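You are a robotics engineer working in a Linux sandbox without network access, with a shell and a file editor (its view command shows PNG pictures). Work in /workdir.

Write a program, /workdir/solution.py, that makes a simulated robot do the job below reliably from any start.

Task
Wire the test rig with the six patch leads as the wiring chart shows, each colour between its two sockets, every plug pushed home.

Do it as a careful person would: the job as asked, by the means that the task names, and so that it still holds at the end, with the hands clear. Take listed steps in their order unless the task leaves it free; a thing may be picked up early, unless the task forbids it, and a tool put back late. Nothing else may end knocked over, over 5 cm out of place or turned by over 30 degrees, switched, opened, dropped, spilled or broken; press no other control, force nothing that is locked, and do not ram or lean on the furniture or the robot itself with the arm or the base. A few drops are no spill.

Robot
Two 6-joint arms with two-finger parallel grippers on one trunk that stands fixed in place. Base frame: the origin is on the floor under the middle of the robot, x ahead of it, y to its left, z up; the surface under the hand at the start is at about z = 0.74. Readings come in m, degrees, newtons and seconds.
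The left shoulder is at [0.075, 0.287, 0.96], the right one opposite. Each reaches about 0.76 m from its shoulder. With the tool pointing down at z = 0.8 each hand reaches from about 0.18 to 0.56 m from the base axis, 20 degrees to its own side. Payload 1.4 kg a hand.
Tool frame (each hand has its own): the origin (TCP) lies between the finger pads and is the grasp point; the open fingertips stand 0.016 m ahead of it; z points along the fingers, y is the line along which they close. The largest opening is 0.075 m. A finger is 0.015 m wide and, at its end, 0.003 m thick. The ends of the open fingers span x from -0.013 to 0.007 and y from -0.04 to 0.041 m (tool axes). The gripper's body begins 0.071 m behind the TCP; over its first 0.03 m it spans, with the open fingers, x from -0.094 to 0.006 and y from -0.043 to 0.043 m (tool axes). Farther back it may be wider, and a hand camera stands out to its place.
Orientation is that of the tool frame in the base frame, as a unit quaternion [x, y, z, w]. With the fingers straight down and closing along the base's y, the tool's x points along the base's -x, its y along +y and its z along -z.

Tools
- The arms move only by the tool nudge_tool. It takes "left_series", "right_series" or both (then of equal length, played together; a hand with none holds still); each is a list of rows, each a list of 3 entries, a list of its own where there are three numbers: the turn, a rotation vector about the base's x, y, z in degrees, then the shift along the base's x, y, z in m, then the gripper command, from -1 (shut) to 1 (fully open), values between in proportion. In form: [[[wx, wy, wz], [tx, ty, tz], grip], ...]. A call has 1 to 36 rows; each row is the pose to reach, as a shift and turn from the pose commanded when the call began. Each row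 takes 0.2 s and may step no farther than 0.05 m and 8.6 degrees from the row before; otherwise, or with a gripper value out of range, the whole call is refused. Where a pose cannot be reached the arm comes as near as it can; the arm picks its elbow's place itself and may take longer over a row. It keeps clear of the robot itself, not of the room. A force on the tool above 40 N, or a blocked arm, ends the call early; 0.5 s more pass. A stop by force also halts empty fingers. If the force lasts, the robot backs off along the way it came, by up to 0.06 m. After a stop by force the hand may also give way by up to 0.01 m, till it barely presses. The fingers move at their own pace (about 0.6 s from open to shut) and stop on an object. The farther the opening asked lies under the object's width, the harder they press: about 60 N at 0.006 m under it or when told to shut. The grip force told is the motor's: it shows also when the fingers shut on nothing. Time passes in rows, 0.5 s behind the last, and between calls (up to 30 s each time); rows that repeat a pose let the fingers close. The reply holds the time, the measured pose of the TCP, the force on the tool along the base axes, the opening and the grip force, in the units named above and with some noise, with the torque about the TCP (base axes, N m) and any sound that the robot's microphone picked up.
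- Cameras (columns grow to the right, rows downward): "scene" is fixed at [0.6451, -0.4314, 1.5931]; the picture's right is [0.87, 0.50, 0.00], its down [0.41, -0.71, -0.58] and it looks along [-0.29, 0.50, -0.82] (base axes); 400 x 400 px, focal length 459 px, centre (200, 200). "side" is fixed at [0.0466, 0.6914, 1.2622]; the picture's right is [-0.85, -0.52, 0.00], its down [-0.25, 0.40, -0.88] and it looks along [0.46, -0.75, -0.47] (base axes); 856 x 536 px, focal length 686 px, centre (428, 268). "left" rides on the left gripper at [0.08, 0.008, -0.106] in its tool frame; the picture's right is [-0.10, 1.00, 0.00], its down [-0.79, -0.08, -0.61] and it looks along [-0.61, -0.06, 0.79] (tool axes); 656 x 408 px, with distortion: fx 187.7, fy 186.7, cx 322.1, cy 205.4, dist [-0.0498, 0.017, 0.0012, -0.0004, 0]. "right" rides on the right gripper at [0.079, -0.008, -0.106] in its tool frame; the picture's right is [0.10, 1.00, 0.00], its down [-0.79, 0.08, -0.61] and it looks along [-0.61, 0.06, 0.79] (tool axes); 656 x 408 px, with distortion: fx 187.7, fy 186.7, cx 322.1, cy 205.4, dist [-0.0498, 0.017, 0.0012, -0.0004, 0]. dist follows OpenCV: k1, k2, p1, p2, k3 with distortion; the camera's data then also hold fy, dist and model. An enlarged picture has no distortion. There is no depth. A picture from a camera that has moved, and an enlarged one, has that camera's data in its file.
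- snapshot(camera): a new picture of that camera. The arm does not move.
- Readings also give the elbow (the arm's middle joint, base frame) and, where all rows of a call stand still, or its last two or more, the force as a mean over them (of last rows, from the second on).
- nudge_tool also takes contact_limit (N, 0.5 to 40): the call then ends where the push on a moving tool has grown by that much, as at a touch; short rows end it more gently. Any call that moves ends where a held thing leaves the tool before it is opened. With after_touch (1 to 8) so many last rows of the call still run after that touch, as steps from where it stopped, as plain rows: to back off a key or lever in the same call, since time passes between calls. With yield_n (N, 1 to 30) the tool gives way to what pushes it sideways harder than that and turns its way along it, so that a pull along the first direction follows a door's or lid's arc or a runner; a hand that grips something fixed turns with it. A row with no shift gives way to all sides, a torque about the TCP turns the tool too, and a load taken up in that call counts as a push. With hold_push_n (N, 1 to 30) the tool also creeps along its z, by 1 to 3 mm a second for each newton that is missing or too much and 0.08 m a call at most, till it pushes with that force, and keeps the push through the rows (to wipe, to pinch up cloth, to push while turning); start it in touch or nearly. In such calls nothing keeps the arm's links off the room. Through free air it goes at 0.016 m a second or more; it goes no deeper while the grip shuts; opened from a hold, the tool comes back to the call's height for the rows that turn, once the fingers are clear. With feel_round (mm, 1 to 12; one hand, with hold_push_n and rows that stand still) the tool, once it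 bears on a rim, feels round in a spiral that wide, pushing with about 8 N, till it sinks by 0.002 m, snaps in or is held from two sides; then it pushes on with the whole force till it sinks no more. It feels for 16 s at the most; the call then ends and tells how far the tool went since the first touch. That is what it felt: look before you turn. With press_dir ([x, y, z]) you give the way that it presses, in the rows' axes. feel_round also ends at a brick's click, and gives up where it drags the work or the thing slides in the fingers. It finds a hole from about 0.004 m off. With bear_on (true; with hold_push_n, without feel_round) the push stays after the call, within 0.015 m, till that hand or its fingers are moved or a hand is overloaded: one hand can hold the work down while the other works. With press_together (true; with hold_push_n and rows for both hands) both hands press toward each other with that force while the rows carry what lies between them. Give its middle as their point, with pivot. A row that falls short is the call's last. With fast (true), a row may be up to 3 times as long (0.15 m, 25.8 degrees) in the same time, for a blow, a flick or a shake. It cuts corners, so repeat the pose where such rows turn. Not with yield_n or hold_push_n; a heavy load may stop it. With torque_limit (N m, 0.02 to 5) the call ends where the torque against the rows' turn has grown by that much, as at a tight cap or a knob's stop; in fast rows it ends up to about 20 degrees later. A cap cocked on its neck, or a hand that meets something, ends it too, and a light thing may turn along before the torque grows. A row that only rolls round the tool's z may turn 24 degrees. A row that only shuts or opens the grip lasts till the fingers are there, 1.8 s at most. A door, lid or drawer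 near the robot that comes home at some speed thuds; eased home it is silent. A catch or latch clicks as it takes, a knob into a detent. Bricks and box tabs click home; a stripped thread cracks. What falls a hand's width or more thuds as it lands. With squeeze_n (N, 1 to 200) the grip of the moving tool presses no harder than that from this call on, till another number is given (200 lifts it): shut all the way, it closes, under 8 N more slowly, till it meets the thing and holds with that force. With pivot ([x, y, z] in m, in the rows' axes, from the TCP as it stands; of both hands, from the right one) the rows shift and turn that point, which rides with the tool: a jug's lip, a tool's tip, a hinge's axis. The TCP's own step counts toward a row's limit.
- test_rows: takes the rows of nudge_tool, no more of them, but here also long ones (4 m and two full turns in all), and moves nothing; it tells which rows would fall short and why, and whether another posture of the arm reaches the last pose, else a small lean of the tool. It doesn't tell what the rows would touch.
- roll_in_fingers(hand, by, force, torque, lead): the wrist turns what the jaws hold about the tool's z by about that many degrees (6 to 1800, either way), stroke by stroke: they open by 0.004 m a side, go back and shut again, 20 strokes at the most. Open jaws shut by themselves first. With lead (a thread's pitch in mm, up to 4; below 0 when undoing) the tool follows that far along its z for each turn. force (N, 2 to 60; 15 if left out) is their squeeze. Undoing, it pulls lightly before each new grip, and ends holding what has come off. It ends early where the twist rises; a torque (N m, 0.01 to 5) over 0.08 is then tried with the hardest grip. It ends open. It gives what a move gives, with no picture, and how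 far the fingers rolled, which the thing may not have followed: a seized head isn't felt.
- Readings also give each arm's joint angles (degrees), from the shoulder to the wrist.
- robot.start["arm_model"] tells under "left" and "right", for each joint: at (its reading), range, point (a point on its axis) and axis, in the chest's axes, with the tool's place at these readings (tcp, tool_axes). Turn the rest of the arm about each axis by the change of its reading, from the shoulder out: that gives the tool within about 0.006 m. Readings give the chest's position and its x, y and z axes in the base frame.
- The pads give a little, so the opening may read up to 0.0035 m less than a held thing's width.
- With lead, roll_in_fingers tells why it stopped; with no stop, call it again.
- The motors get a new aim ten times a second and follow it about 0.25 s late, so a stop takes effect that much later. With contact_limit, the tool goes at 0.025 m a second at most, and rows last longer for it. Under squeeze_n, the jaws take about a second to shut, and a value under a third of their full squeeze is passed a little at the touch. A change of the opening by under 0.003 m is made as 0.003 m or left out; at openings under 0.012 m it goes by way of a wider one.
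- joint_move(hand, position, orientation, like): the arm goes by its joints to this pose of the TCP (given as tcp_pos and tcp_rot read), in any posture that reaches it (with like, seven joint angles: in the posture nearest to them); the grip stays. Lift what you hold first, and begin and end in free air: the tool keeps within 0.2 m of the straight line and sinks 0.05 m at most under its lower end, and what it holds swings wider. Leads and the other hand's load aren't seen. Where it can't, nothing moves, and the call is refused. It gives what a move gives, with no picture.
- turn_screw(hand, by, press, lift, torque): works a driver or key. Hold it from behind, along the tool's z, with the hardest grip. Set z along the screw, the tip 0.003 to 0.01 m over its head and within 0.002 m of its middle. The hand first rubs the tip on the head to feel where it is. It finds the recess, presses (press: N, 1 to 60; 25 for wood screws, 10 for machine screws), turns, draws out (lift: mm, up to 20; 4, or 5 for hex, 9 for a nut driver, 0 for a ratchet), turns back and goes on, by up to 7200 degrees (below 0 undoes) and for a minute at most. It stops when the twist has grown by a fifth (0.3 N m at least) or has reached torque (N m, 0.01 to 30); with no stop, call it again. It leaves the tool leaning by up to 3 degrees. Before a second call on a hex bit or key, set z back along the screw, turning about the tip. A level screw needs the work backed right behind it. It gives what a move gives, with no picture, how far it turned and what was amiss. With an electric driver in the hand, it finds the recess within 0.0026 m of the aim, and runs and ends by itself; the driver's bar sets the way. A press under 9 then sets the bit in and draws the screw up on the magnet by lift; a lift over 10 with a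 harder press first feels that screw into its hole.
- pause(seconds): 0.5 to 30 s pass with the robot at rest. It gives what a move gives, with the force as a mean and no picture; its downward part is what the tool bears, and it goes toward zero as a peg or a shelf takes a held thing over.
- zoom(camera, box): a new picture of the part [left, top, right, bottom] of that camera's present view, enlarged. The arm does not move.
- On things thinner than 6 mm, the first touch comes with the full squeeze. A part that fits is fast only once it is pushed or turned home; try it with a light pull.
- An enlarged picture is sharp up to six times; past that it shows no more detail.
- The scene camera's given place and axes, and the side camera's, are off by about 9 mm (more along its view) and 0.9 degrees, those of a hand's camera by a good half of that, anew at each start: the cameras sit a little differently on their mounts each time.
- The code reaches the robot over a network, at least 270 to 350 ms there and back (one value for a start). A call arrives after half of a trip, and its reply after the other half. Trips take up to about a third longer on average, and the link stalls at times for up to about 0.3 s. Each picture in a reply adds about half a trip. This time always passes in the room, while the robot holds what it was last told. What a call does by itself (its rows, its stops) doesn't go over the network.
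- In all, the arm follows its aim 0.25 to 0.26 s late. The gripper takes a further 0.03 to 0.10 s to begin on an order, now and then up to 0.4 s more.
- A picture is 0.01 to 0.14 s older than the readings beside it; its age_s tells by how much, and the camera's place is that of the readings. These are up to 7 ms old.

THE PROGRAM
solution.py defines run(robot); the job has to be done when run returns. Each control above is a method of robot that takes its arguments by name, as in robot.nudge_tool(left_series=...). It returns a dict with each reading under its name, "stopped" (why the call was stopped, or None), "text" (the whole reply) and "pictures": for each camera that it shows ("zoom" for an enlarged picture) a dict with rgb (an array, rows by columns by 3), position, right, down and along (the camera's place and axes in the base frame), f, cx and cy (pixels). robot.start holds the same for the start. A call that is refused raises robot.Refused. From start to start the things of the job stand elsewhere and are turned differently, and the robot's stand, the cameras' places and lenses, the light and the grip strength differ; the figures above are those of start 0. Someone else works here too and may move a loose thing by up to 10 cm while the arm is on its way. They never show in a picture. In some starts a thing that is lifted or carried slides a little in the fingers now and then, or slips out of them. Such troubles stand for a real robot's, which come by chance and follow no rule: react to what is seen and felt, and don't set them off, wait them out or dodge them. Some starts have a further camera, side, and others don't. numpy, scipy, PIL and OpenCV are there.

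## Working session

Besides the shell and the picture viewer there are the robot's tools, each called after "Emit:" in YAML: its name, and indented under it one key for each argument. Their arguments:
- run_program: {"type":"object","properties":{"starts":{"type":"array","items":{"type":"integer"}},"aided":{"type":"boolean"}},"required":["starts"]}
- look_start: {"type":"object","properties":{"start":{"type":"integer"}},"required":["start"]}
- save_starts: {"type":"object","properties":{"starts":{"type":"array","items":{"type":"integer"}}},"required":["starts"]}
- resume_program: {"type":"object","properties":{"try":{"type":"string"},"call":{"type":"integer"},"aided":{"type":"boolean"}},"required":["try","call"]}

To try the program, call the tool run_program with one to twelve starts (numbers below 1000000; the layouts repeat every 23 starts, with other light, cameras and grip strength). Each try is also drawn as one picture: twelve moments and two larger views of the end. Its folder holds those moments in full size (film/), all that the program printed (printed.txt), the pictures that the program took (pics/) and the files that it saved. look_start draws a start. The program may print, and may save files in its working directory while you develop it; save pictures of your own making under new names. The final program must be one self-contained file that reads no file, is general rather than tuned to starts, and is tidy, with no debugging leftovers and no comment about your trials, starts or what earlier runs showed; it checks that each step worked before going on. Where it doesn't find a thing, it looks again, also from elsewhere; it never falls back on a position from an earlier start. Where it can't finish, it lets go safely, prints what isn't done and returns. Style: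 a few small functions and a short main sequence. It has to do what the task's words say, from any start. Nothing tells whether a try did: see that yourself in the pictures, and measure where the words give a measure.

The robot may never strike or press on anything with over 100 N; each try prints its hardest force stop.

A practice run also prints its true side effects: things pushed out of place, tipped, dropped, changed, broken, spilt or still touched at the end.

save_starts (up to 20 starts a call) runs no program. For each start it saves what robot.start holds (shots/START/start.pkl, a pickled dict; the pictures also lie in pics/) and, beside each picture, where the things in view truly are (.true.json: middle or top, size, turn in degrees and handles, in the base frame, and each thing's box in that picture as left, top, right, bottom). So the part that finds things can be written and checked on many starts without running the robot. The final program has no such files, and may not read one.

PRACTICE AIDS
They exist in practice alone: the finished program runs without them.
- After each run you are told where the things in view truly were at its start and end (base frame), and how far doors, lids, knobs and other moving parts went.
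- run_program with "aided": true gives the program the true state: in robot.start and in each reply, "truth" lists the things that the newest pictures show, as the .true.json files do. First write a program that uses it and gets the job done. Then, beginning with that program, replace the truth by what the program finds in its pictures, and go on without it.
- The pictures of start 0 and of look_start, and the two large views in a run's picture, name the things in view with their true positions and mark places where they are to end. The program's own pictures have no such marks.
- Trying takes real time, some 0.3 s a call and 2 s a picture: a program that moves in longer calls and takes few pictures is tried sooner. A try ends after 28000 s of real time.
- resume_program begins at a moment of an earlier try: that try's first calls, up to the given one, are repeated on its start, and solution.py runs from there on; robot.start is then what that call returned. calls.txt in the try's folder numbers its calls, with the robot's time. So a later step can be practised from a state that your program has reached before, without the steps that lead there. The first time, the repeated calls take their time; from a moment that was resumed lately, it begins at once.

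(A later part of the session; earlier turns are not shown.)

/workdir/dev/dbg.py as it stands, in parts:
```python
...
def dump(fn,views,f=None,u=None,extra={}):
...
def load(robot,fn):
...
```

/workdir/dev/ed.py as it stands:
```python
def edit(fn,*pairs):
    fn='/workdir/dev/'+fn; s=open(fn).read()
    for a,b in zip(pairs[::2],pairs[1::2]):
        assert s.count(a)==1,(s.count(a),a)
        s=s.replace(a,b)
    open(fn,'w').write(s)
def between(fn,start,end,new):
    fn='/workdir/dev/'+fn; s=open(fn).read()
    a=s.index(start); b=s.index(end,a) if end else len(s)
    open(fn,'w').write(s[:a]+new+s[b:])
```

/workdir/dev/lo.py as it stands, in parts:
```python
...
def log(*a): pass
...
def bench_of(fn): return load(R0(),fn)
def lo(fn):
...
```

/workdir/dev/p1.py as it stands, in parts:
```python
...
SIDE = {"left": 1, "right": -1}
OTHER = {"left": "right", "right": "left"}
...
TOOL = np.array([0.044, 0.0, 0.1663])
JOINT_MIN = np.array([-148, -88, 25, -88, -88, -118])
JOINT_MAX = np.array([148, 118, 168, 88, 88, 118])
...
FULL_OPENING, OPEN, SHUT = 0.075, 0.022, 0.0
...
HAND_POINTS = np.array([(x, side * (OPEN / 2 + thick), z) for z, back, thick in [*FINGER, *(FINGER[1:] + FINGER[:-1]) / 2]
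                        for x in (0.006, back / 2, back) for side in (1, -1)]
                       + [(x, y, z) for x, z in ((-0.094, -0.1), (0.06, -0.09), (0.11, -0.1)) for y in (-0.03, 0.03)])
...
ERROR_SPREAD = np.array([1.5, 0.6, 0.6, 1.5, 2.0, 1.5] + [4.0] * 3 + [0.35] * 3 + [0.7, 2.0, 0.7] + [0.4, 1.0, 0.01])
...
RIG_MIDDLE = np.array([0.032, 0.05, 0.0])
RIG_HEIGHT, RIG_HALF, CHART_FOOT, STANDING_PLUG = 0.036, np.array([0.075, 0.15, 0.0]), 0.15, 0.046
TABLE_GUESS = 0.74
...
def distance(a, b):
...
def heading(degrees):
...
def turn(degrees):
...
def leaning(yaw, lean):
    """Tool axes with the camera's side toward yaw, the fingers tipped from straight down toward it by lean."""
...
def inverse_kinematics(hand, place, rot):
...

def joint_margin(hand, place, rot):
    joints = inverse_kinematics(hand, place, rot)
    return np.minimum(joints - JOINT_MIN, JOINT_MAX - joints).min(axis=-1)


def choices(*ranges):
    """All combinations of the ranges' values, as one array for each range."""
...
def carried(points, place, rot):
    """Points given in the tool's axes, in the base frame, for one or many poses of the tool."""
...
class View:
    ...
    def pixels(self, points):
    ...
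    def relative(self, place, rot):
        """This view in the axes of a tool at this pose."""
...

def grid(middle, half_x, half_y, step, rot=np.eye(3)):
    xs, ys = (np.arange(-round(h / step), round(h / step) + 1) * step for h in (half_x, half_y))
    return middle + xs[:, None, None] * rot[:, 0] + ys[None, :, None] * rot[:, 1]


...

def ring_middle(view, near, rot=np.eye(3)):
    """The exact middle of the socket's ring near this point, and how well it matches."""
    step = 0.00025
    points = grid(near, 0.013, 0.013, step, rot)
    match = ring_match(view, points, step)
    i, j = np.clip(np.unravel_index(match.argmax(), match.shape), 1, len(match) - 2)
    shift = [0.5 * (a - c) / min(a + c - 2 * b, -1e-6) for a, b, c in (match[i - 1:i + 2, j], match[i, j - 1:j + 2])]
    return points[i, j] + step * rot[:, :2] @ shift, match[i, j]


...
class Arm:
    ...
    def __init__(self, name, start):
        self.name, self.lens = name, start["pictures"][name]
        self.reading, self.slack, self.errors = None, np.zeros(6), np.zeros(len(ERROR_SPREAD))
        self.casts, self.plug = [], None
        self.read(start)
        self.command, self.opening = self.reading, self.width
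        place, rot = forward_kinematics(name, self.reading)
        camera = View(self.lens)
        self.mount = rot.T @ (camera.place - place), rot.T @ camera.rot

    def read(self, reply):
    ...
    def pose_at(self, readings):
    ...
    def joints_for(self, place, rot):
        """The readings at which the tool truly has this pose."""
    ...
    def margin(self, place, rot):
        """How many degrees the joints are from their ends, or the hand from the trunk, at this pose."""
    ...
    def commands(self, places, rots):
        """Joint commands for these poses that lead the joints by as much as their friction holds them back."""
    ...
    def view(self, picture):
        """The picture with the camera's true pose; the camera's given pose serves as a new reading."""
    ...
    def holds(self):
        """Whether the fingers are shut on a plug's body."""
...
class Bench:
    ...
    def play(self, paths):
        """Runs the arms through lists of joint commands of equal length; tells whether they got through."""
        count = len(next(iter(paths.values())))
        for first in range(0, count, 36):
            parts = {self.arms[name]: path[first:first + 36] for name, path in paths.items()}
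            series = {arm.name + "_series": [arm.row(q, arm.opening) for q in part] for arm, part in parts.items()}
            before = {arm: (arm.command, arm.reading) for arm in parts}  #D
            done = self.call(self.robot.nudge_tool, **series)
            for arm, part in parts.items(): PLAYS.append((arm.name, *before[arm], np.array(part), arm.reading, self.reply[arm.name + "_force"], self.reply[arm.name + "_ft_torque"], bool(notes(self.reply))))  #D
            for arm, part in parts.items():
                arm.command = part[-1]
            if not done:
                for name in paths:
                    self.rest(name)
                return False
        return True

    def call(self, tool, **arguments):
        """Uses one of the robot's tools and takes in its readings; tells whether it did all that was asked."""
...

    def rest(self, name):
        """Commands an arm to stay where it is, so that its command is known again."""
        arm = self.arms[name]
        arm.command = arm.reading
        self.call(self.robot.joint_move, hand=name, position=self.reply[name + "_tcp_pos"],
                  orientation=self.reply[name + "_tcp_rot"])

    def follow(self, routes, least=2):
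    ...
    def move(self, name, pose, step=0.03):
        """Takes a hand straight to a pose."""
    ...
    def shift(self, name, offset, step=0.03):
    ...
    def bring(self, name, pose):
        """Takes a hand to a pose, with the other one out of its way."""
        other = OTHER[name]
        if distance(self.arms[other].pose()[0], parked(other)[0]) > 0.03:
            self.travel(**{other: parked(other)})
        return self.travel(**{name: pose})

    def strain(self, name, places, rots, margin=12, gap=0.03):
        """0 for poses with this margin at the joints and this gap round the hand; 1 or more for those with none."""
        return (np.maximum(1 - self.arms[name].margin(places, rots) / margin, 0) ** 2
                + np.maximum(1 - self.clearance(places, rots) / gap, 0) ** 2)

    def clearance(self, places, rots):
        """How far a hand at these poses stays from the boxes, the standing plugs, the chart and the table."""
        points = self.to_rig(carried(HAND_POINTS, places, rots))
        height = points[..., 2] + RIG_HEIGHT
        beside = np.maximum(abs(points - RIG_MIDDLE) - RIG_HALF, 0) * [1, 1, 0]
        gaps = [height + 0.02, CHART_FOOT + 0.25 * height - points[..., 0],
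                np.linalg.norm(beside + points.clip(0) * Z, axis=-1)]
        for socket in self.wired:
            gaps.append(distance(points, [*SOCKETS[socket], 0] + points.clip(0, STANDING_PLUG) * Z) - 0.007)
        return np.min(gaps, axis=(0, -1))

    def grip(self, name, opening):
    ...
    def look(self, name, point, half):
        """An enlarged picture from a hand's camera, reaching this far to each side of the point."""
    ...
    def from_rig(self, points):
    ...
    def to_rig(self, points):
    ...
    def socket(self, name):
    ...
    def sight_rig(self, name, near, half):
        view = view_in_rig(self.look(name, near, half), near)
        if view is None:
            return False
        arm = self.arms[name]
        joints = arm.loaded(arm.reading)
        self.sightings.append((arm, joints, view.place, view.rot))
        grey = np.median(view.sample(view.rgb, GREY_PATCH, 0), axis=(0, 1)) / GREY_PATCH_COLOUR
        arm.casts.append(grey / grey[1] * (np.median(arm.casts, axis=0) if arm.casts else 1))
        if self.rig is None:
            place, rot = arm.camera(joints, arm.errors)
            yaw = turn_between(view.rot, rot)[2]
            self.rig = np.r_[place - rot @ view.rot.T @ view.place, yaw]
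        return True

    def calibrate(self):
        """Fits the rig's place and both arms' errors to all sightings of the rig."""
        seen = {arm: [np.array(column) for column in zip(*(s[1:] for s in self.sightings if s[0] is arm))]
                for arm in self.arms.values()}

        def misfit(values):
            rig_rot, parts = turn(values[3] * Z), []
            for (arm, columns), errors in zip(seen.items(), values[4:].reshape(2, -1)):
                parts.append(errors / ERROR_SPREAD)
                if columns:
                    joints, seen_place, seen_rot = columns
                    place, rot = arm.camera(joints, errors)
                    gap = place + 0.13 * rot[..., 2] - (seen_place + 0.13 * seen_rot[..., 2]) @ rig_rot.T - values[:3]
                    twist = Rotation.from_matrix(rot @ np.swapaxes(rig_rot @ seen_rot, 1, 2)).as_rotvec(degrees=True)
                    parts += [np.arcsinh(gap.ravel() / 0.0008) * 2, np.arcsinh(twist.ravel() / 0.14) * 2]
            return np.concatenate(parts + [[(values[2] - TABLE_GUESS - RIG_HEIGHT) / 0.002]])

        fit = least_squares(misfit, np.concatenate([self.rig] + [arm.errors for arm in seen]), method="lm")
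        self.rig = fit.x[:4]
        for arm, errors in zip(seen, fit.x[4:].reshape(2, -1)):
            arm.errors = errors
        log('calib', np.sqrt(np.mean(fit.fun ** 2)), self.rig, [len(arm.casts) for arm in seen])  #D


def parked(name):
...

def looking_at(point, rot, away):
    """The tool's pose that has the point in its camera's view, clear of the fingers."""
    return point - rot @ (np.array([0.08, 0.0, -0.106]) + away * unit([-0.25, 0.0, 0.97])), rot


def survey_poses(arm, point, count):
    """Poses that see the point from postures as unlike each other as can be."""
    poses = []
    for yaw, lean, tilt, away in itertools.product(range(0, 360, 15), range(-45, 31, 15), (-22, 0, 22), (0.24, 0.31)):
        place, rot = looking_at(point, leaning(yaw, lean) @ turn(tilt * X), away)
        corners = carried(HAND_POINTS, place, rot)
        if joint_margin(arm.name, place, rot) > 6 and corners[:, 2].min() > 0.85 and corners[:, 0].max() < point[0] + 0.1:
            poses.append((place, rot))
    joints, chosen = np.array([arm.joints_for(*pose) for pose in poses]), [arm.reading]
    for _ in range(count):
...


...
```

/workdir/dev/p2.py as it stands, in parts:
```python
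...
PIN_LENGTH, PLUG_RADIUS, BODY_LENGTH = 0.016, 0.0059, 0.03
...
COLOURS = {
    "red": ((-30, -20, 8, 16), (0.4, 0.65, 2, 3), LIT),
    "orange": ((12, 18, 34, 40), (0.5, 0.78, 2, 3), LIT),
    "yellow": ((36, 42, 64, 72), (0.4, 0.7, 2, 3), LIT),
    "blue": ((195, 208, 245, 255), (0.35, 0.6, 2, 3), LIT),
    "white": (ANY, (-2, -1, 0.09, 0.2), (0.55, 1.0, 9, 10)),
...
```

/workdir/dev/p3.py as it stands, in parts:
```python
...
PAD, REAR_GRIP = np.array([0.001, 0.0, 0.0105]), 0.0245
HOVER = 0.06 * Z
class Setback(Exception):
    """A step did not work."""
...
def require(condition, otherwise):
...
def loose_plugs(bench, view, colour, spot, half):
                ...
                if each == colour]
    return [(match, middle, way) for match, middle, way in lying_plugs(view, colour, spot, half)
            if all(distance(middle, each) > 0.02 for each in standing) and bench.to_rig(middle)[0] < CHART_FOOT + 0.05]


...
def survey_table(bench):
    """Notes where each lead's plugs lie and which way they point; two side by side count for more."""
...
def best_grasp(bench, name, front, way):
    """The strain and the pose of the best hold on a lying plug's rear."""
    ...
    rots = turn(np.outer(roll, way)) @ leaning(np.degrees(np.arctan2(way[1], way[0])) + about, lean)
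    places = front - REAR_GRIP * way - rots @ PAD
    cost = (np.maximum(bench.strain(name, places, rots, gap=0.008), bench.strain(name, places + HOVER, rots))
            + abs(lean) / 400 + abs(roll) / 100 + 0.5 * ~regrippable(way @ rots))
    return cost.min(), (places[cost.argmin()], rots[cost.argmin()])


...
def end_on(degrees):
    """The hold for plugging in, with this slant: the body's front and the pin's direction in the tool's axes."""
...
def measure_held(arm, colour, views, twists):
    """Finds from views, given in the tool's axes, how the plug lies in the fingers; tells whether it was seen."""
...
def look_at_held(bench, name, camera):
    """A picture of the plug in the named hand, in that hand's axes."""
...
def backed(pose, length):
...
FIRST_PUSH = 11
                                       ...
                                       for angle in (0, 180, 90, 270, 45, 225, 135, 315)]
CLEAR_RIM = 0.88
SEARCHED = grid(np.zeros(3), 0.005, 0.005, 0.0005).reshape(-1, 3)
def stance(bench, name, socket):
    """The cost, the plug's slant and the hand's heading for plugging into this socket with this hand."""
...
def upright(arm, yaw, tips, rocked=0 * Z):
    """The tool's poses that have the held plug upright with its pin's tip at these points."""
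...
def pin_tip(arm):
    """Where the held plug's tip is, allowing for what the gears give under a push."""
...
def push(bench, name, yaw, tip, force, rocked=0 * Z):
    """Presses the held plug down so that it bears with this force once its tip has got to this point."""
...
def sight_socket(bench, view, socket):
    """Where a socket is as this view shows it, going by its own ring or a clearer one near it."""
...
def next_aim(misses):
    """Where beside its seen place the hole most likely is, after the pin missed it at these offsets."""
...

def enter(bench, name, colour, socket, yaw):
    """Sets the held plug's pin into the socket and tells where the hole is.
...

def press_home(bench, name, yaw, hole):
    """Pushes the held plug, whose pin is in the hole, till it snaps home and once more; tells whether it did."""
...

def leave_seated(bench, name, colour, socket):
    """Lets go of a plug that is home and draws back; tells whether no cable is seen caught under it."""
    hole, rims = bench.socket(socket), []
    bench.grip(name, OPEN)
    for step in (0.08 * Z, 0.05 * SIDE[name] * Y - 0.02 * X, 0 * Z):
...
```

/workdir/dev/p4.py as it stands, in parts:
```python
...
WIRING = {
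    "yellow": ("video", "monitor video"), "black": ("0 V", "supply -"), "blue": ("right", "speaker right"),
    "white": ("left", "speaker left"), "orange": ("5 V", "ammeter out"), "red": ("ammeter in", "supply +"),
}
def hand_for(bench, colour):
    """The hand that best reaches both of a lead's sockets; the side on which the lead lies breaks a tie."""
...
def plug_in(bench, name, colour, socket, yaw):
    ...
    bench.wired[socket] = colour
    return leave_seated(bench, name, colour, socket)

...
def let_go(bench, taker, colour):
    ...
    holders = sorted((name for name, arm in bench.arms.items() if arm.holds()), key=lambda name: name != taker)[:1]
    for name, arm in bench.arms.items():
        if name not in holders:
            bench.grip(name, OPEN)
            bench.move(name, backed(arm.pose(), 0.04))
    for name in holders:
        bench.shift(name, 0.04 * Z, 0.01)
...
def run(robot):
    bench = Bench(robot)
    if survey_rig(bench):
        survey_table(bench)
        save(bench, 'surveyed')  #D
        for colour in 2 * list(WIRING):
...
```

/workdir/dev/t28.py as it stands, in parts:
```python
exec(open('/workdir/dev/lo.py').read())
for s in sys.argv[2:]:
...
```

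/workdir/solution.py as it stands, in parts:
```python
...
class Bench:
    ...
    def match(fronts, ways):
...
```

View /workdir/v/a.png

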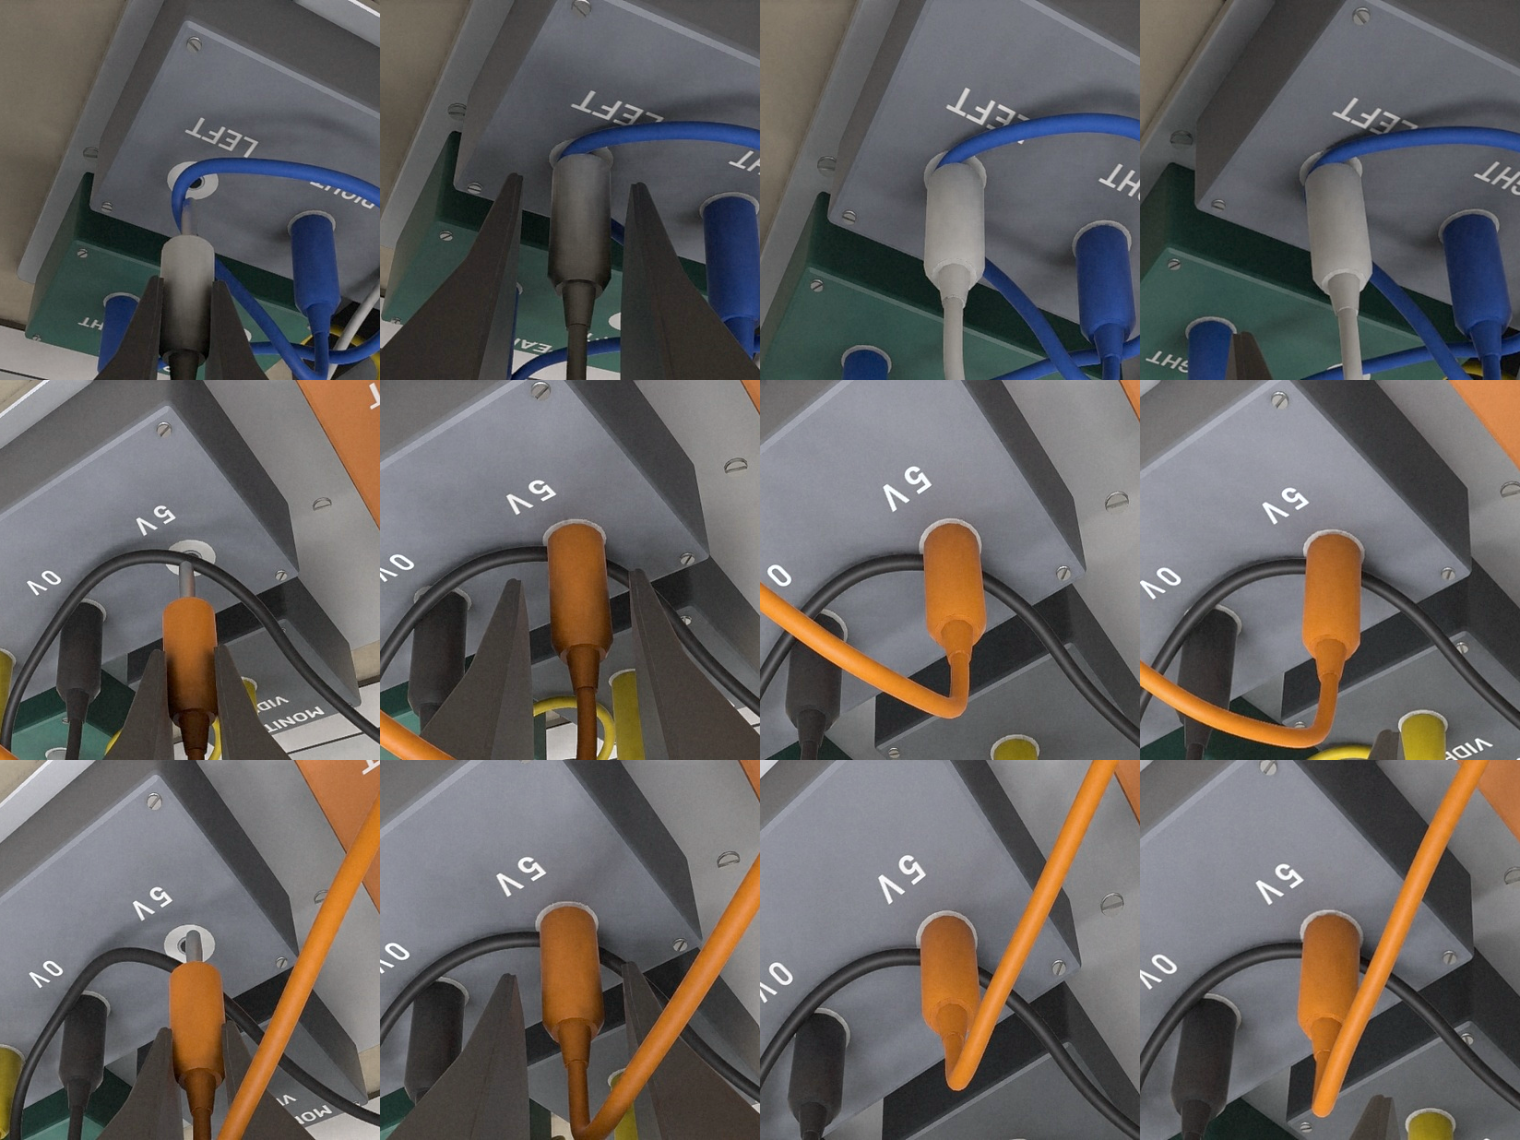

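```bash
cd /workdir && for i in 1 2 3 4; do cp dev/p$i.py dev_old/p${i}_e.py; done && cat > /tmp/e.py <<'EOT'
import sys; sys.path.insert(0,'/workdir/dev')
from ed import *
edit('p1.py',
'JOINT_MIN = np.array([-148, -88, 25, -88, -88, -118])','JOINT_MIN = np.array([-148, -88, 35, -88, -88, -118])',
'RIG_HEIGHT, RIG_HALF, CHART_FOOT, STANDING_PLUG = 0.036, np.array([0.075, 0.15, 0.0]), 0.15, 0.046',
'RIG_HEIGHT, RIG_HALF, STANDING_PLUG = 0.036, np.array([0.075, 0.15, 0.0]), 0.046\nCHART_FOOT, CHART_SLOPE = 0.14, 0.5',
'''def joint_margin(hand, place, rot):
    joints = inverse_kinematics(hand, place, rot)
    return np.minimum(joints - JOINT_MIN, JOINT_MAX - joints).min(axis=-1)


''','',
'self.command, self.opening = self.reading, self.width','self.command, self.opening = self.reading, SHUT',
'''                for name in paths:
                    self.rest(name)
''','''                self.rest()
''',
'''    def rest(self, name):
        """Commands an arm to stay where it is, so that its command is known again."""
        arm = self.arms[name]
        arm.command = arm.reading
        self.call(self.robot.joint_move, hand=name, position=self.reply[name + "_tcp_pos"],
                  orientation=self.reply[name + "_tcp_rot"])
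''','''    def rest(self):
        """Commands both arms to stay where they are, so that their commands are known again."""
        for name, arm in self.arms.items():
            arm.command = arm.reading
            self.call(self.robot.joint_move, hand=name, position=self.reply[name + "_tcp_pos"],
                      orientation=self.reply[name + "_tcp_rot"])
''',
'def strain(self, name, places, rots, margin=12, gap=0.03):','def strain(self, name, places, rots, margin=12, gap=0.03, chart=CHART_FOOT):',
'np.maximum(1 - self.clearance(places, rots) / gap, 0)','np.maximum(1 - self.clearance(places, rots, chart) / gap, 0)',
'def clearance(self, places, rots):','def clearance(self, places, rots, chart=CHART_FOOT):',
'CHART_FOOT + 0.25 * height - points[..., 0]','chart + CHART_SLOPE * height - points[..., 0]',
'''            self.rig = np.r_[place - rot @ view.rot.T @ view.place, yaw]
        return True
''','''            self.rig = np.r_[place - rot @ view.rot.T @ view.place, yaw]
        self.calibrate()
        return True
''',
'least_squares(misfit, np.concatenate([self.rig] + [arm.errors for arm in seen]), method="lm")','least_squares(misfit, np.r_[self.rig, np.zeros(2 * len(ERROR_SPREAD))], method="lm")',
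)
between('p1.py','def survey_poses(',None,'''def find_rig(bench):
    """Looks over the table, with one hand and then the other, till the rig is seen; tells whether it was."""
    for name, (x, y) in itertools.product(SIDE, ((0.48, 0.03), (0.54, 0.03), (0.42, 0.03), (0.48, 0.13), (0.48, -0.07))):
        near = np.array([x, y, TABLE_GUESS + RIG_HEIGHT])
        bench.move(OTHER[name], parked(OTHER[name]), 0.04)
        bench.move(name, looking_at(near, leaning(180 - 20 * SIDE[name], -20), 0.34), 0.04)
        if bench.sight_rig(name, near, 0.22):
            return True
    return False


def survey_postures(arm, point, count):
    """Joint readings, as unlike each other as can be, at which the hand's camera sees the point."""
    joints, chosen = [], [arm.reading]
    for yaw, lean, tilt, away in itertools.product(range(0, 360, 15), range(-45, 31, 15), (-22, 0, 22), (0.24, 0.31)):
        pose = looking_at(point, leaning(yaw, lean) @ turn(tilt * X), away)
        corners = carried(HAND_POINTS, *pose)
        if arm.margin(*pose) > 9 and corners[:, 2].min() > 0.85 and corners[:, 0].max() < point[0] + 0.1:
            joints.append(arm.joints_for(*pose))
    for _ in range(count if joints else 0):
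        gaps = np.linalg.norm((np.array(joints)[:, None] - chosen) * [1.5, 1, 1, 1, 1, 0.6], axis=2)
        chosen.append(joints[gaps.min(axis=1).argmax()])
    return sorted(chosen[1:], key=lambda readings: readings[5] * SIDE[arm.name])


def survey_rig(bench):
    """Looks at the rig from all sides with each hand, to learn the arms' errors."""
    for name, arm in bench.arms.items():
        bench.move(OTHER[name], parked(OTHER[name]), 0.04)
        for count in (8, 12):
            if len(arm.casts) < 6:
                for readings in survey_postures(arm, bench.from_rig(RIG_MIDDLE), count):
                    bench.move(name, arm.pose_at(readings), 0.04)
                    bench.sight_rig(name, bench.from_rig(RIG_MIDDLE), 0.16)
''')
edit('p3.py',
'bench.to_rig(middle)[0] < CHART_FOOT + 0.05]','bench.to_rig(middle)[0] < CHART_FOOT + 0.06]',
'''    places = front - REAR_GRIP * way - rots @ PAD
    cost = (np.maximum(bench.strain(name, places, rots, gap=0.008), bench.strain(name, places + HOVER, rots))
''','''    places, chart = front - REAR_GRIP * way - rots @ PAD, max(CHART_FOOT, bench.to_rig(front)[0] + 0.01)
    cost = (np.maximum(bench.strain(name, places, rots, gap=0.008, chart=chart),
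                       bench.strain(name, places + HOVER, rots, chart=chart))
''')
edit('p4.py',
'''    for name, arm in bench.arms.items():
        if name not in holders:
            bench.grip(name, OPEN)
            bench.move(name, backed(arm.pose(), 0.04))
''','''    bench.rest()
    for name, arm in bench.arms.items():
        if name not in holders and not is_parked(arm):
            bench.grip(name, OPEN)
            bench.move(name, backed(arm.pose(), 0.04))
''',
'''    if survey_rig(bench):
        survey_table(bench)
''','''    if find_rig(bench):
        survey_rig(bench)
        survey_table(bench)
''')
edit('p1.py',
'''        if distance(self.arms[other].pose()[0], parked(other)[0]) > 0.03:
''','''        if not is_parked(self.arms[other]):
''',
'''def looking_at(point''','''def is_parked(arm):
    return distance(arm.pose()[0], parked(arm.name)[0]) < 0.03


def looking_at(point''')
EOT
python3 /tmp/e.py && ls shots | tr '\n' ' ' && grep -h calib runs/027_*/log.txt && cat dev/t28.py && ls dev/*.pkl; head -c 900 shots/0/pics/*scene.true.json
```

```text
0 1 10 11 12 13 14 15 16 17 18 19 2 20 21 22 3 4 5 6 7 8 9 calib 0.806 [0.4948, -0.0154, 0.7769, -0.9219] [8, 8]
calib 0.8212 [0.4515, -0.0183, 0.7766, -1.2833] [8, 8]
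calib 0.8119 [0.4623, -0.0107, 0.7752, -0.1115] [7, 8]
calib 1.364 [0.5201, -0.0414, 0.7742, 2.2249] [8, 9]
calib 1.2118 [0.4569, -0.09, 0.775, 2.8733] [8, 7]
calib 0.7328 [0.3932, -0.0639, 0.7765, -0.4536] [8, 8]
calib 0.8564 [0.5039, -0.0636, 0.7753, -0.3178] [8, 8]
calib 0.81 [0.4468, -0.0589, 0.777, 0.2791] [8, 8]
calib 0.9353 [0.4372, -0.0557, 0.7776, 0.2031] [8, 8]
calib 0.8745 [0.4501, -0.0602, 0.7777, 0.3165] [8, 8]
calib 0.7149 [0.4948, -0.0187, 0.7751, -1.0664] [7, 8]
calib 1.8813 [0.4987, 0.0146, 0.7784, 3.4776] [8, 7]
exec(open('/workdir/dev/lo.py').read())
for s in sys.argv[2:]:
    fn=min(glob.glob(f'/workdir/runs/{sys.argv[1]}_start{s}/state_*.pkl'),key=lambda f:int(f.split('_')[-1][:-4]))
    b=bench_of(fn); print(s,b.rig)
    for n,a in b.arms.items():
        print(' ',n,a.errors.round(1))
        out=[]
        for arm,j,p,r in b.sightings:
            if arm is a:
                P,R=a.camera(j,a.errors); rr=turn(b.rig[3]*Z)
                gap=P+0.13*R[:,2]-(p+0.13*r[:,2])@rr.T-b.rig[:3]; tw=turn_between(rr@r,R)
                out.append('%.1f/%.2f'%(np.linalg.norm(gap)*1000,np.linalg.norm(tw)))
        print('    ',' '.join(out))
dev/pnp.pkl
{"time_s": 0.0, "things": [{"name": "red patch lead", "centre": [0.254, -0.335, 0.742], "corners": [[0.192, -0.361, 0.742], [0.206, -0.382, 0.742], [0.329, -0.304, 0.746], [0.31, -0.276, 0.746]], "top_z": 0.746, "box": [1, 320, 82, 347]}, {"name": "red plug", "centre": [0.354, -0.288, 0.746], "size": [0.013, 0.013, 0.046], "yaw": 124.0, "tilt": 90, "foot_top_z": [0.738, 0.754], "box": [81, 334, 111, 342]}, {"name": "red plug", "centre": [0.335, -0.259, 0.746], "size": [0.013, 0.013, 0.046], "yaw": 124.0, "tilt": 90, "foot_top_z": [0.738, 0.754], "box": [82, 316, 112, 324]}, {"name": "orange patch lead", "centre":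 [0.279, 0.238, 0.742], "corners": [[0.207, 0.235, 0.742], [0.212, 0.213, 0.742], [0.36, 0.237, 0.746], [0.354, 0.27, 0.746]], "top_z": 0.746, "box": [183, 134, 235, 153]}, {"name": "orange plug", "centre": [0.39, 0.243, 0.746], "size": [0.013, 0.013, 0.046], "yaw": 101.0, "tilt"
```

```bash
cd /workdir && python3 - <<'EOT'
import json,glob
th={t['name']:t for f in glob.glob('shots/0/pics/*.true.json') for t in json.load(open(f))['things']}
for k,t in th.items():
    if 'plug' not in k and 'lead' not in k: print(k,{a:b for a,b in t.items() if a not in('box','name')})
EOT
grep -h calib runs/024_start0/log.txt
```

```text
calib 0.7099 [0.4431, -0.0633, 0.7767, -0.2371]
```

```bash
cd /workdir && python3 - <<'EOT'
import json,glob
print({t['name'] for f in glob.glob('shots/*/pics/*.true.json') for t in json.load(open(f))['things']})
EOT
ls dev/*.py | wc -l; grep -l "view_in_rig" dev/t*.py; cat dev/t3[3-8].py | head -60
```

```text
{'red patch lead', 'white patch lead', 'red plug', 'white plug', 'blue patch lead', 'black patch lead', 'yellow patch lead', 'orange patch lead', 'black plug', 'yellow plug', 'orange plug'}
75
dev/t30.py
dev/t6.py
exec(open('/workdir/dev/lo.py').read())
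run='/workdir/runs/027_start98'; ims=[]
for fn in sorted(glob.glob(run+'/o*.pkl')):
    vs,f,u,ex=lo(fn)
    if ex['colour']=='blue' and np.linalg.norm(f)<0.1 and abs(slant(u)-25)<8: ims.append(cv2.imread(fn[:-4]+'_blue.jpg')[:,-412:])
print(len(ims)); cv2.imwrite('/workdir/v/a.png',np.hstack(ims[1:5]))
exec(open('/workdir/dev/lo.py').read())
import json
run='/workdir/runs/027_start98'
b=bench_of(run+'/state_297.pkl'); a=b.arms['right']; h=b.socket('speaker right'); a.plug=end_on(25)
for fn in sorted(glob.glob(run+'/o*.pkl')):
    vs,f,u,ex=lo(fn)
    if ex['colour']=='blue' and np.linalg.norm(f)<0.1 and abs(slant(u)-25)<8:
        a.view(vs[-1].picture); print(fn[-8:],a.reading.round(1),((carried(f+PIN_LENGTH*u,*a.pose())[0]-h)*1000).round(1),vs[-1].picture['age_s'])
exec(open('/workdir/dev/lo.py').read())
def aims(run,name):
    out=[]
    for n,c0,r0,path,r,F,T,note in pickle.load(open(f'/workdir/runs/{run}/plays.pkl','rb')):
        if n==name:
            p,R,pts,hs=chain(n,r); tau=dot(np.cross(p-pts,F)+T,hs)
            aim=r-tau*MOTOR_GIVE; out.append((r,path[-1],tau,aim,forward_kinematics(n,aim)[0]-forward_kinematics(n,path[-1])[0],note))
    return [np.array(c) for c in zip(*out)]
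if __name__=='__main__':
  for run,name in (('027_start98','right'),('027_start98','left'),('027_start109','right'),('027_start103','left'),('027_start103','right'),('027_start105','right')):
    r,c,tau,aim,d,note=aims(run,name); print(run,name,len(r))
    for k in range(0,min(len(r),360),60): print('   ',k,'off mm',np.median(d[k:k+60],0)*1000,'sd',d[k:k+60].std(0)*1000,'|c-r| 80%',np.percentile(abs(c-r)[k:k+60],60,axis=0).round(2)[1:4],'tau',np.percentile(abs(tau*MOTOR_GIVE)[k:k+60],60,axis=0).round(2)[1:4])
exec(open('/workdir/dev/lo.py').read())
import json
ims=[]
for s in (106,110):
    run=f'/workdir/runs/027_start{s}'
    b=bench_of(min(glob.glob(run+'/state_*.pkl'),key=lambda f:int(f.split('_')[-1][:-4]))); a=b.arms['left']
    pic=json.load(open(f'{run}/pics/000_left.json')); pic['rgb']=cv2.imread(f'{run}/pics/000_left.png')
    v=a.view(pic); K=np.array([[pic['f'],0,pic['cx']],[0,pic['fy'],pic['cy']],[0,0,1]])
    im=cv2.resize(cv2.undistort(pic['rgb'],K,np.array(pic['dist'])),None,fx=2.4,fy=2.4,interpolation=cv2.INTER_CUBIC)
    for y in np.arange(-0.2,0.31,0.05):
        for h in (0,0.1,0.2):
            p=(v.pixels(b.from_rig(np.array([CHART_FOOT+0.25*h,y,h-RIG_HEIGHT])))+0.5)*2.4
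            p=tuple(p.round().astype(int).tolist()); cv2.circle(im,p,3,(0,0,255),-1)
            if h==0: cv2.putText(im,'%.2f'%y,p,0,0.4,(255,0,0),1)
    ims.append(im[200:800,400:1200])
cv2.imwrite('/workdir/v/a.png',np.hstack(ims))
exec(open('/workdir/dev/lo.py').read())
import json
ims=[]
for run in sorted(glob.glob('/workdir/runs/02[57]_*')):
    b=bench_of(min(glob.glob(run+'/state_*.pkl'),key=lambda f:int(f.split('_')[-1][:-4])))
    y,h=np.meshgrid(np.arange(0.35,-0.4,-0.002),np.arange(0.26,-0.02,-0.002))
    pts=b.from_rig(np.stack([CHART_FOOT+0.25*h,y,h-RIG_HEIGHT],-1)); acc=[]
    for f in sorted(glob.glob(run+'/pics/*_zoom.json'))[:8]:
        pic=json.load(open(f)); pic['rgb']=cv2.imread(f[:-4]+'png').astype(np.float32)
        acc.append(b.arms['left'].view(pic).sample(pic['rgb'],pts))
    im=np.nan_to_num(np.nanmedian(acc,axis=0)).astype(np.uint8)
    for yy in (0.17,-0.25): im[::3,round((0.35-yy)/0.002)]=(0,0,255)
    im[130,::3]=(0,0,255); cv2.putText(im,run.split('start')[1],(2,12),0,0.5,(0,255,0),1); ims.append(im)
ims+=[0*ims[0]]*(-len(ims)%4)
cv2.imwrite('/workdir/v/a.png',np.vstack([np.hstack(ims[k:k+4]) for k in range(0,len(ims),4)]))
exec(open('/workdir/dev/lo.py').read())
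import json
for run in sorted(glob.glob('/workdir/runs/02[57]_*')):
```

```bash
cd /workdir && cat > dev/t40.py <<'EOT'
exec(open('/workdir/dev/lo.py').read())
import json
done={}
for run in sorted(glob.glob('/workdir/runs/02[4-9]_*')+glob.glob('/workdir/runs/03*')):
    st=glob.glob(run+'/state_*.pkl'); s=int(run.split('start')[1])
    if st and 'calib' in open(run+'/log.txt').read(): done[s%23]=(s,min(st,key=lambda f:int(f.split('_')[-1][:-4])))
for k,(s,fn) in sorted(done.items()):
    b=bench_of(fn); b.setbacks=0; b.wired={}
    th=[t for f in glob.glob(f'/workdir/shots/{k}/pics/*.true.json') for t in json.load(open(f))['things']]
    pl={c:{tuple(t['centre']):t['yaw'] for t in th if t['name']==c+' plug'} for c in COLOURS}
    out=[]
    for c in pl:
        if pl[c]:
            r=sorted(min(best_grasp(b,h,np.array(p)+0.009*heading(y-90),heading(y-90))[0] for h in SIDE) for p,y in pl[c].items())
            if r[0]>0.25: out.append(f'{c} {np.round(r,2)} {list(pl[c])[0][:2]}')
    so=[]
    for c in WIRING:
        name=hand_for(b,c); arm=b.arms[name]
        for sk in WIRING[c]:
            cost,d,yaw=stance(b,name,sk); arm.plug=end_on(d); q=arm.joints_for(*upright(arm,yaw,b.socket(sk)-0.016*Z))
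            if cost>0.5 or q[2]<55: so.append(f'{sk}:{name[0]} {cost:.2f} s{d} J3 {q[2]:.0f}')
            b.wired[sk]=c
    print(k,s,b.rig[:2].round(2),out,so,[len(survey_postures(a,b.from_rig(RIG_MIDDLE),8)) for a in b.arms.values()])
EOT
python3 dev/t40.py
```

```text
Traceback (most recent call last):
  File "/workdir/dev/t40.py", line 18, in <module>
    name=hand_for(b,c); arm=b.arms[name]
  File "<string>", line 1207, in hand_for
  File "<string>", line 1207, in <lambda>
  File "<string>", line 1207, in <genexpr>
  File "<string>", line 1063, in stance
  File "<string>", line 358, in variety
AttributeError: 'Bench' object has no attribute 'dice'
```

```bash
cd /workdir && sed -i 's/b.setbacks=0; b.wired={}/b.setbacks=0; b.wired={}; b.dice=np.random.default_rng(0); b.lying={}/' dev/t40.py && python3 dev/t40.py
```

```text
0 0 [ 0.44 -0.06] [] [] [8, 8]
1 24 [0.5  0.06] [] [] [8, 8]
2 94 [ 0.44 -0.06] [] [] [8, 8]
3 95 [ 0.45 -0.06] [] [] [8, 8]
4 96 [ 0.49 -0.02] [] [] [8, 8]
5 28 [ 0.49 -0.11] [] [] [8, 8]
6 98 [0.5  0.01] [] [] [8, 8]
7 53 [ 0.5  -0.16] [] [] [8, 8]
8 100 [ 0.49 -0.02] [] [] [8, 8]
9 101 [ 0.45 -0.02] [] [] [8, 8]
10 102 [ 0.46 -0.01] [] [] [8, 8]
11 103 [ 0.52 -0.04] [] [] [8, 8]
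12 35 [ 0.39 -0.12] [] [] [8, 8]
13 105 [ 0.46 -0.09] [] [] [8, 8]
14 106 [ 0.39 -0.06] [] [] [8, 8]
15 38 [ 0.4  -0.02] [] [] [8, 8]
16 39 [0.5  0.03] [] [] [8, 8]
17 109 [ 0.5  -0.06] [] [] [8, 8]
18 110 [ 0.45 -0.06] [] [] [8, 8]
19 42 [ 0.4  -0.05] [] [] [8, 8]
```

```bash
cd /workdir && cat > dev/t41.py <<'EOT'
exec(open('/workdir/dev/lo.py').read())
res=[]
for run in sorted(glob.glob('/workdir/runs/02[57]_*')):
    b=bench_of(min(glob.glob(run+'/state_*.pkl'),key=lambda f:int(f.split('_')[-1][:-4])))
    for fn in sorted(glob.glob(run+'/o*.pkl')):
        vs,f,u,ex=lo(fn)
        if f is None or np.linalg.norm(f)>0.1 or len(vs)>2 or np.linalg.norm(vs[-1].place-vs[0].place)>0.02 : continue
        cands=[]
        for n,a in b.arms.items():
            v=a.view(vs[-1].picture); 
            if np.linalg.norm(v.relative(*a.pose()).place-vs[-1].place)<0.0008: cands.append((a,v))
        if not cands: continue
        a,v=min(cands,key=lambda c:np.linalg.norm(c[1].relative(*c[0].pose()).place-vs[-1].place))
        tip=carried(f+PIN_LENGTH*u,*a.pose())[0]; sk=min(WIRING[ex['colour']],key=lambda s:distance(b.socket(s),tip))
        if distance(b.socket(sk),tip)>0.03: continue
        ring,m=ring_middle(v,b.socket(sk)); h=b.socket(sk)
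        c=v.pixels(h); s=v.focal*0.018/((h-v.place)@v.rot[:,2]); M=np.array([[s/50,0,c[0]-s],[0,s/50,c[1]-s]])
        im=np.ascontiguousarray(cv2.warpAffine((255*np.clip(v.rgb/255,0,1)**0.7).astype(np.uint8),M,(100,100),flags=cv2.WARP_INVERSE_MAP|cv2.INTER_LINEAR)[...,::-1])
        cv2.putText(im,'%.2f %s'%(m,run.split('start')[1]),(2,12),0,0.4,(0,255,0),1); res.append((m,im,fn,sk))
res.sort(key=lambda r:r[0]); print(len(res),np.percentile([r[0] for r in res],[0,5,10,25,50,75,100]))
pickle.dump([(r[0],r[2],r[3]) for r in res],open('/tmp/rings.pkl','wb'))
ims=[r[1] for r in res[:56]]+[r[1] for r in res[56::12]][:14]; ims+=[0*ims[0]]*(-len(ims)%14)
cv2.imwrite('/workdir/v/a.png',np.vstack([np.hstack(ims[k:k+14]) for k in range(0,len(ims),14)]))
EOT
python3 dev/t41.py
```

```text
236 [0.178 0.523 0.706 0.828 0.869 0.912 0.963]
```

View /workdir/v/a.png

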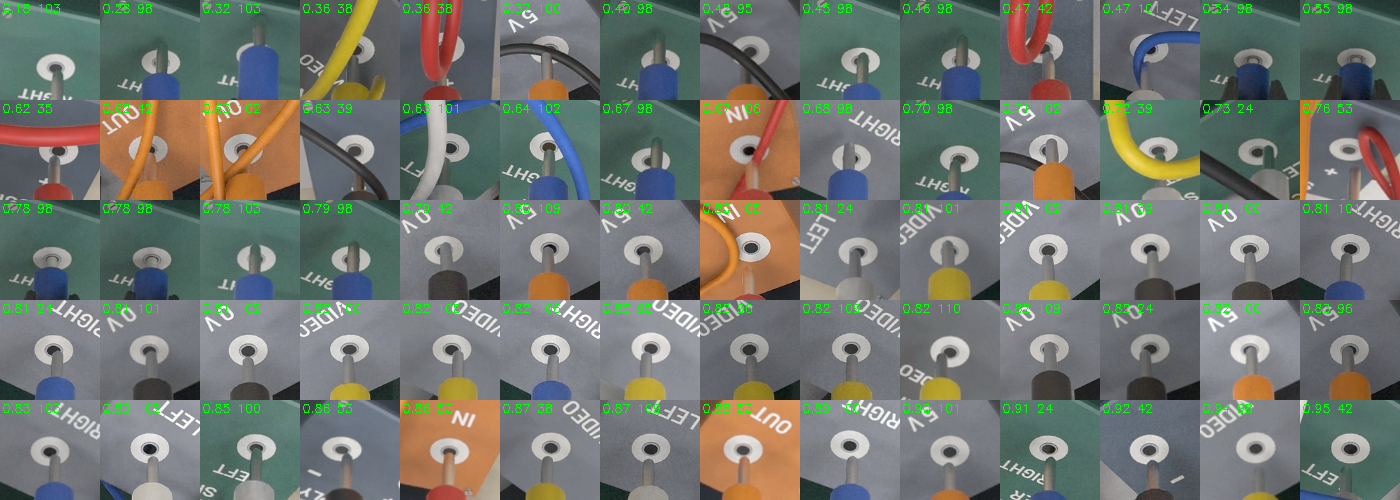

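```bash
cd /workdir && cat > /tmp/e.py <<'EOT'
import sys; sys.path.insert(0,'/workdir/dev')
from ed import *
edit('p1.py','points = grid(near, 0.013, 0.013, step, rot)','points = grid(near, 0.015, 0.015, step)',
'def ring_middle(view, near, rot=np.eye(3)):','def ring_middle(view, near):',
'return points[i, j] + step * rot[:, :2] @ shift, match[i, j]','return points[i, j] + step * np.r_[shift, 0], match[i, j]',
'''def grid(middle, half_x, half_y, step, rot=np.eye(3)):
    xs, ys = (np.arange(-round(h / step), round(h / step) + 1) * step for h in (half_x, half_y))
    return middle + xs[:, None, None] * rot[:, 0] + ys[None, :, None] * rot[:, 1]
''','''def grid(middle, half_x, half_y, step):
    xs, ys = (np.arange(-round(h / step), round(h / step) + 1) * step for h in (half_x, half_y))
    return middle + xs[:, None, None] * X + ys[None, :, None] * Y
''')
between('p3.py','def enter(','def press_home(','''def sweep(bench, name, yaw, hole):
    """Leads the pin's tip outward round the hole, to push aside a cable that lies across it."""
    arm, angles = bench.arms[name], np.arange(0, 721, 30)
    tips = hole + np.minimum(angles / 15000, 0.013)[:, None] * heading(yaw + angles)
    bench.move(name, upright(arm, yaw, hole), 0.004)
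    bench.play({name: arm.commands(*upright(arm, yaw, tips))})
    log('  sweep', bench.reply['time'], (pin_tip(arm) - tips[-1]) * 1000, bench.reply[name + '_force'])  #D
    bench.shift(name, 0.012 * Z)


def line_up(bench, name, colour, socket, yaw, sight):
    """Measures the plug in the fingers and the socket before it, which it clears of cables; tells where the hole is."""
    arm, hole = bench.arms[name], bench.socket(socket)
    for tries_left in (2, 1, 0):
        require(arm.holds(), "the plug slipped out")
        first = look_at_held(bench, name, name)
        bench.move(name, upright(arm, yaw, hole - 0.008 * sight + 0.01 * Z), 0.012)
        view = bench.look(name, hole + 0.005 * Z, 0.05)
        measure_held(arm, colour, [first, view.relative(*arm.pose())], (0,))
        hole = sight_socket(bench, view, socket)
        log('  own ring', ring_middle(view, hole)[1])  #D
        if ring_middle(view, hole)[1] > CLEAR_RING or not tries_left:
            return hole
        sweep(bench, name, yaw, hole)


def enter(bench, name, colour, socket, yaw):
    """Sets the held plug's pin into the socket and tells where the hole is.

    The pin comes in along the camera's line of sight, so that a misjudged distance does not matter."""
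    arm, hole, misses, drift = bench.arms[name], bench.socket(socket), [], 0 * Z
    sight = hole - carried(arm.mount[0], *upright(arm, yaw, hole))[0]
    sight /= -sight[2]
    for attempt in range(12):
        if attempt % 4 == 0:
            hole = line_up(bench, name, colour, socket, yaw, sight)
        aim = hole + next_aim(misses) - drift
        bench.move(name, upright(arm, yaw, aim - 0.008 * sight), 0.004)
        bench.play({name: arm.commands(*upright(arm, yaw, aim + np.outer(np.linspace(-0.0065, 0.003, 7), sight)))})
        tip = carried(arm.plug[0] + PIN_LENGTH * arm.plug[1], *arm.pose())[0]
        landed = tip + (tip[2] - hole[2]) * sight
        log('  down', attempt, (aim + drift - hole) @ turn(yaw * Z) * 1000, (landed - hole) @ turn(yaw * Z) * 1000, (tip[2] - hole[2]) * 1000)  #D
        require(arm.holds(), "the plug slipped out")
        tip = push(bench, name, yaw, np.r_[(tip + aim)[:2] / 2, hole[2] - 0.006], FIRST_PUSH)
        if tip[2] < hole[2] - 0.004:
            log('  in', attempt, (tip - hole) @ turn(yaw * Z) * 1000)  #D
            return np.r_[tip[:2], hole[2]]
        misses.append(landed - hole)
        drift += 0.6 * np.clip(landed - aim - drift, -0.003, 0.003)
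    raise Setback("the pin did not find the socket")


''')
edit('p3.py','CLEAR_RIM = 0.88','CLEAR_RING, CLEAR_RIM = 0.78, 0.96',
'''def leave_seated(bench, name, colour, socket):''','''def leave_seated(bench, name, colour, hole):''',
'''    hole, rims = bench.socket(socket), []
''','''    rims = []
''')
edit('p4.py','return leave_seated(bench, name, colour, socket)','return leave_seated(bench, name, colour, hole)')
EOT
python3 /tmp/e.py; grep -n "STATE" runs/027_start101/log.txt runs/027_start100/log.txt runs/027_start95/log.txt | awk '{printf "%s %s %s; ",$2,$3,$4}'; grep -h "rims" runs/027_*/log.txt | python3 -c "
import sys,numpy as np
r=np.array([eval(l[7:]) for l in sys.stdin]); print(len(r),np.sort(r.max(1))[:8].round(2),(r[:,0]<0.96).sum(),(r[:,:2].max(1)<0.96).sum())"
dev/r.sh 027_start101/state_$(grep STATE runs/027_start101/log.txt | grep "speaker right" | cut -d' ' -f2).pkl "wire(b,'white'); tr(b,'white',cam='scene')"; tail -12 solution.py | head -6
```

```text
47 surveyed ; 104 video ; 146 monitor video; 197 0 V; 247 supply -; 301 right ; 348 speaker right; 419 left ; 464 speaker left; 528 5 V; 577 ammeter out; 654 ammeter in; 699 supply +; 47 surveyed ; 97 video ; 143 monitor video; 191 0 V; 236 supply -; 350 right ; 393 speaker right; 463 left ; 509 speaker left; 569 5 V; 611 ammeter out; 677 ammeter in; 722 supply +; 47 surveyed ; 101 video ; 145 monitor video; 198 0 V; 240 supply -; 291 right ; 353 speaker right; 423 left ; 465 speaker left; 515 5 V; 559 ammeter out; 628 ammeter in; 676 supply +; 142 [0.21 0.53 0.91 1.   1.   1.   1.   1.  ] 10 5
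def run(robot):
    import traceback
    robot=Counted(robot); np.set_printoptions(suppress=True,precision=3,linewidth=200,legacy='1.25')
    try:
        if '027_start101/state_348.pkl'=='-': whole(robot)
        else:
```

Emit:
resume_program:
  try: "027_start101"
  call: 348
  aided: true

```text
start 101: the program ran to its end; ended at 906 s after 117 calls; force stops 0; side effects: none; picture: runs/029_start101/film.png
truly, at the start (base frame, m): red patch lead middle [0.451, -0.276, 0.742]; red plug middle [0.559, -0.25, 0.746], turned 113.0 degrees; red plug middle [0.546, -0.219, 0.746], turned 113.0 degrees; orange patch lead middle [0.427, 0.277, 0.742]; orange plug middle [0.536, 0.294, 0.746], turned 108.0 degrees; orange plug middle [0.526, 0.327, 0.746], turned 108.0 degrees; black patch lead middle [0.372, 0.07, 0.742]; black plug middle [0.351, 0.18, 0.746], turned -153.0 degrees; black plug middle [0.32, 0.165, 0.746], turned -153.0 degrees; yellow patch lead middle [0.336, 0.016, 0.742]; yellow plug middle [0.304, -0.082, 0.746], turned -25.0 degrees; yellow plug middle [0.335, -0.096, 0.746], turned -25.0 degrees; white patch lead middle [0.327, 0.262, 0.744]; white plug middle [0.437, 0.244, 0.746], turned 90.0 degrees; white plug middle [0.437, 0.277, 0.746], turned 89.0 degrees; blue patch lead middle [0.309, -0.181, 0.742]
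truly, at the end (base frame, m): red patch lead middle [0.451, -0.276, 0.742]; red plug middle [0.559, -0.25, 0.746], turned 113.0 degrees; red plug middle [0.546, -0.219, 0.746], turned 113.0 degrees; orange patch lead middle [0.291, -0.113, 0.744]; orange plug middle [0.276, -0.028, 0.746], turned -152.0 degrees; orange plug middle [0.318, -0.002, 0.746], turned 153.0 degrees; black patch lead middle [0.47, 0.062, 0.815]; black plug middle [0.512, 0.132, 0.783], turned 94.0 degrees; black plug middle [0.448, 0.029, 0.783], turned -97.0 degrees; yellow patch lead middle [0.501, 0.015, 0.799]; yellow plug middle [0.448, -0.01, 0.783], turned 74.0 degrees; yellow plug middle [0.512, 0.046, 0.783], turned 38.0 degrees; white patch lead middle [0.514, -0.039, 0.806]; white plug middle [0.448, -0.088, 0.783], turned -47.0 degrees; white plug middle [0.512, -0.04, 0.783], turned 144.0 degrees; blue patch lead middle [0.458, -0.061, 0.818]
```

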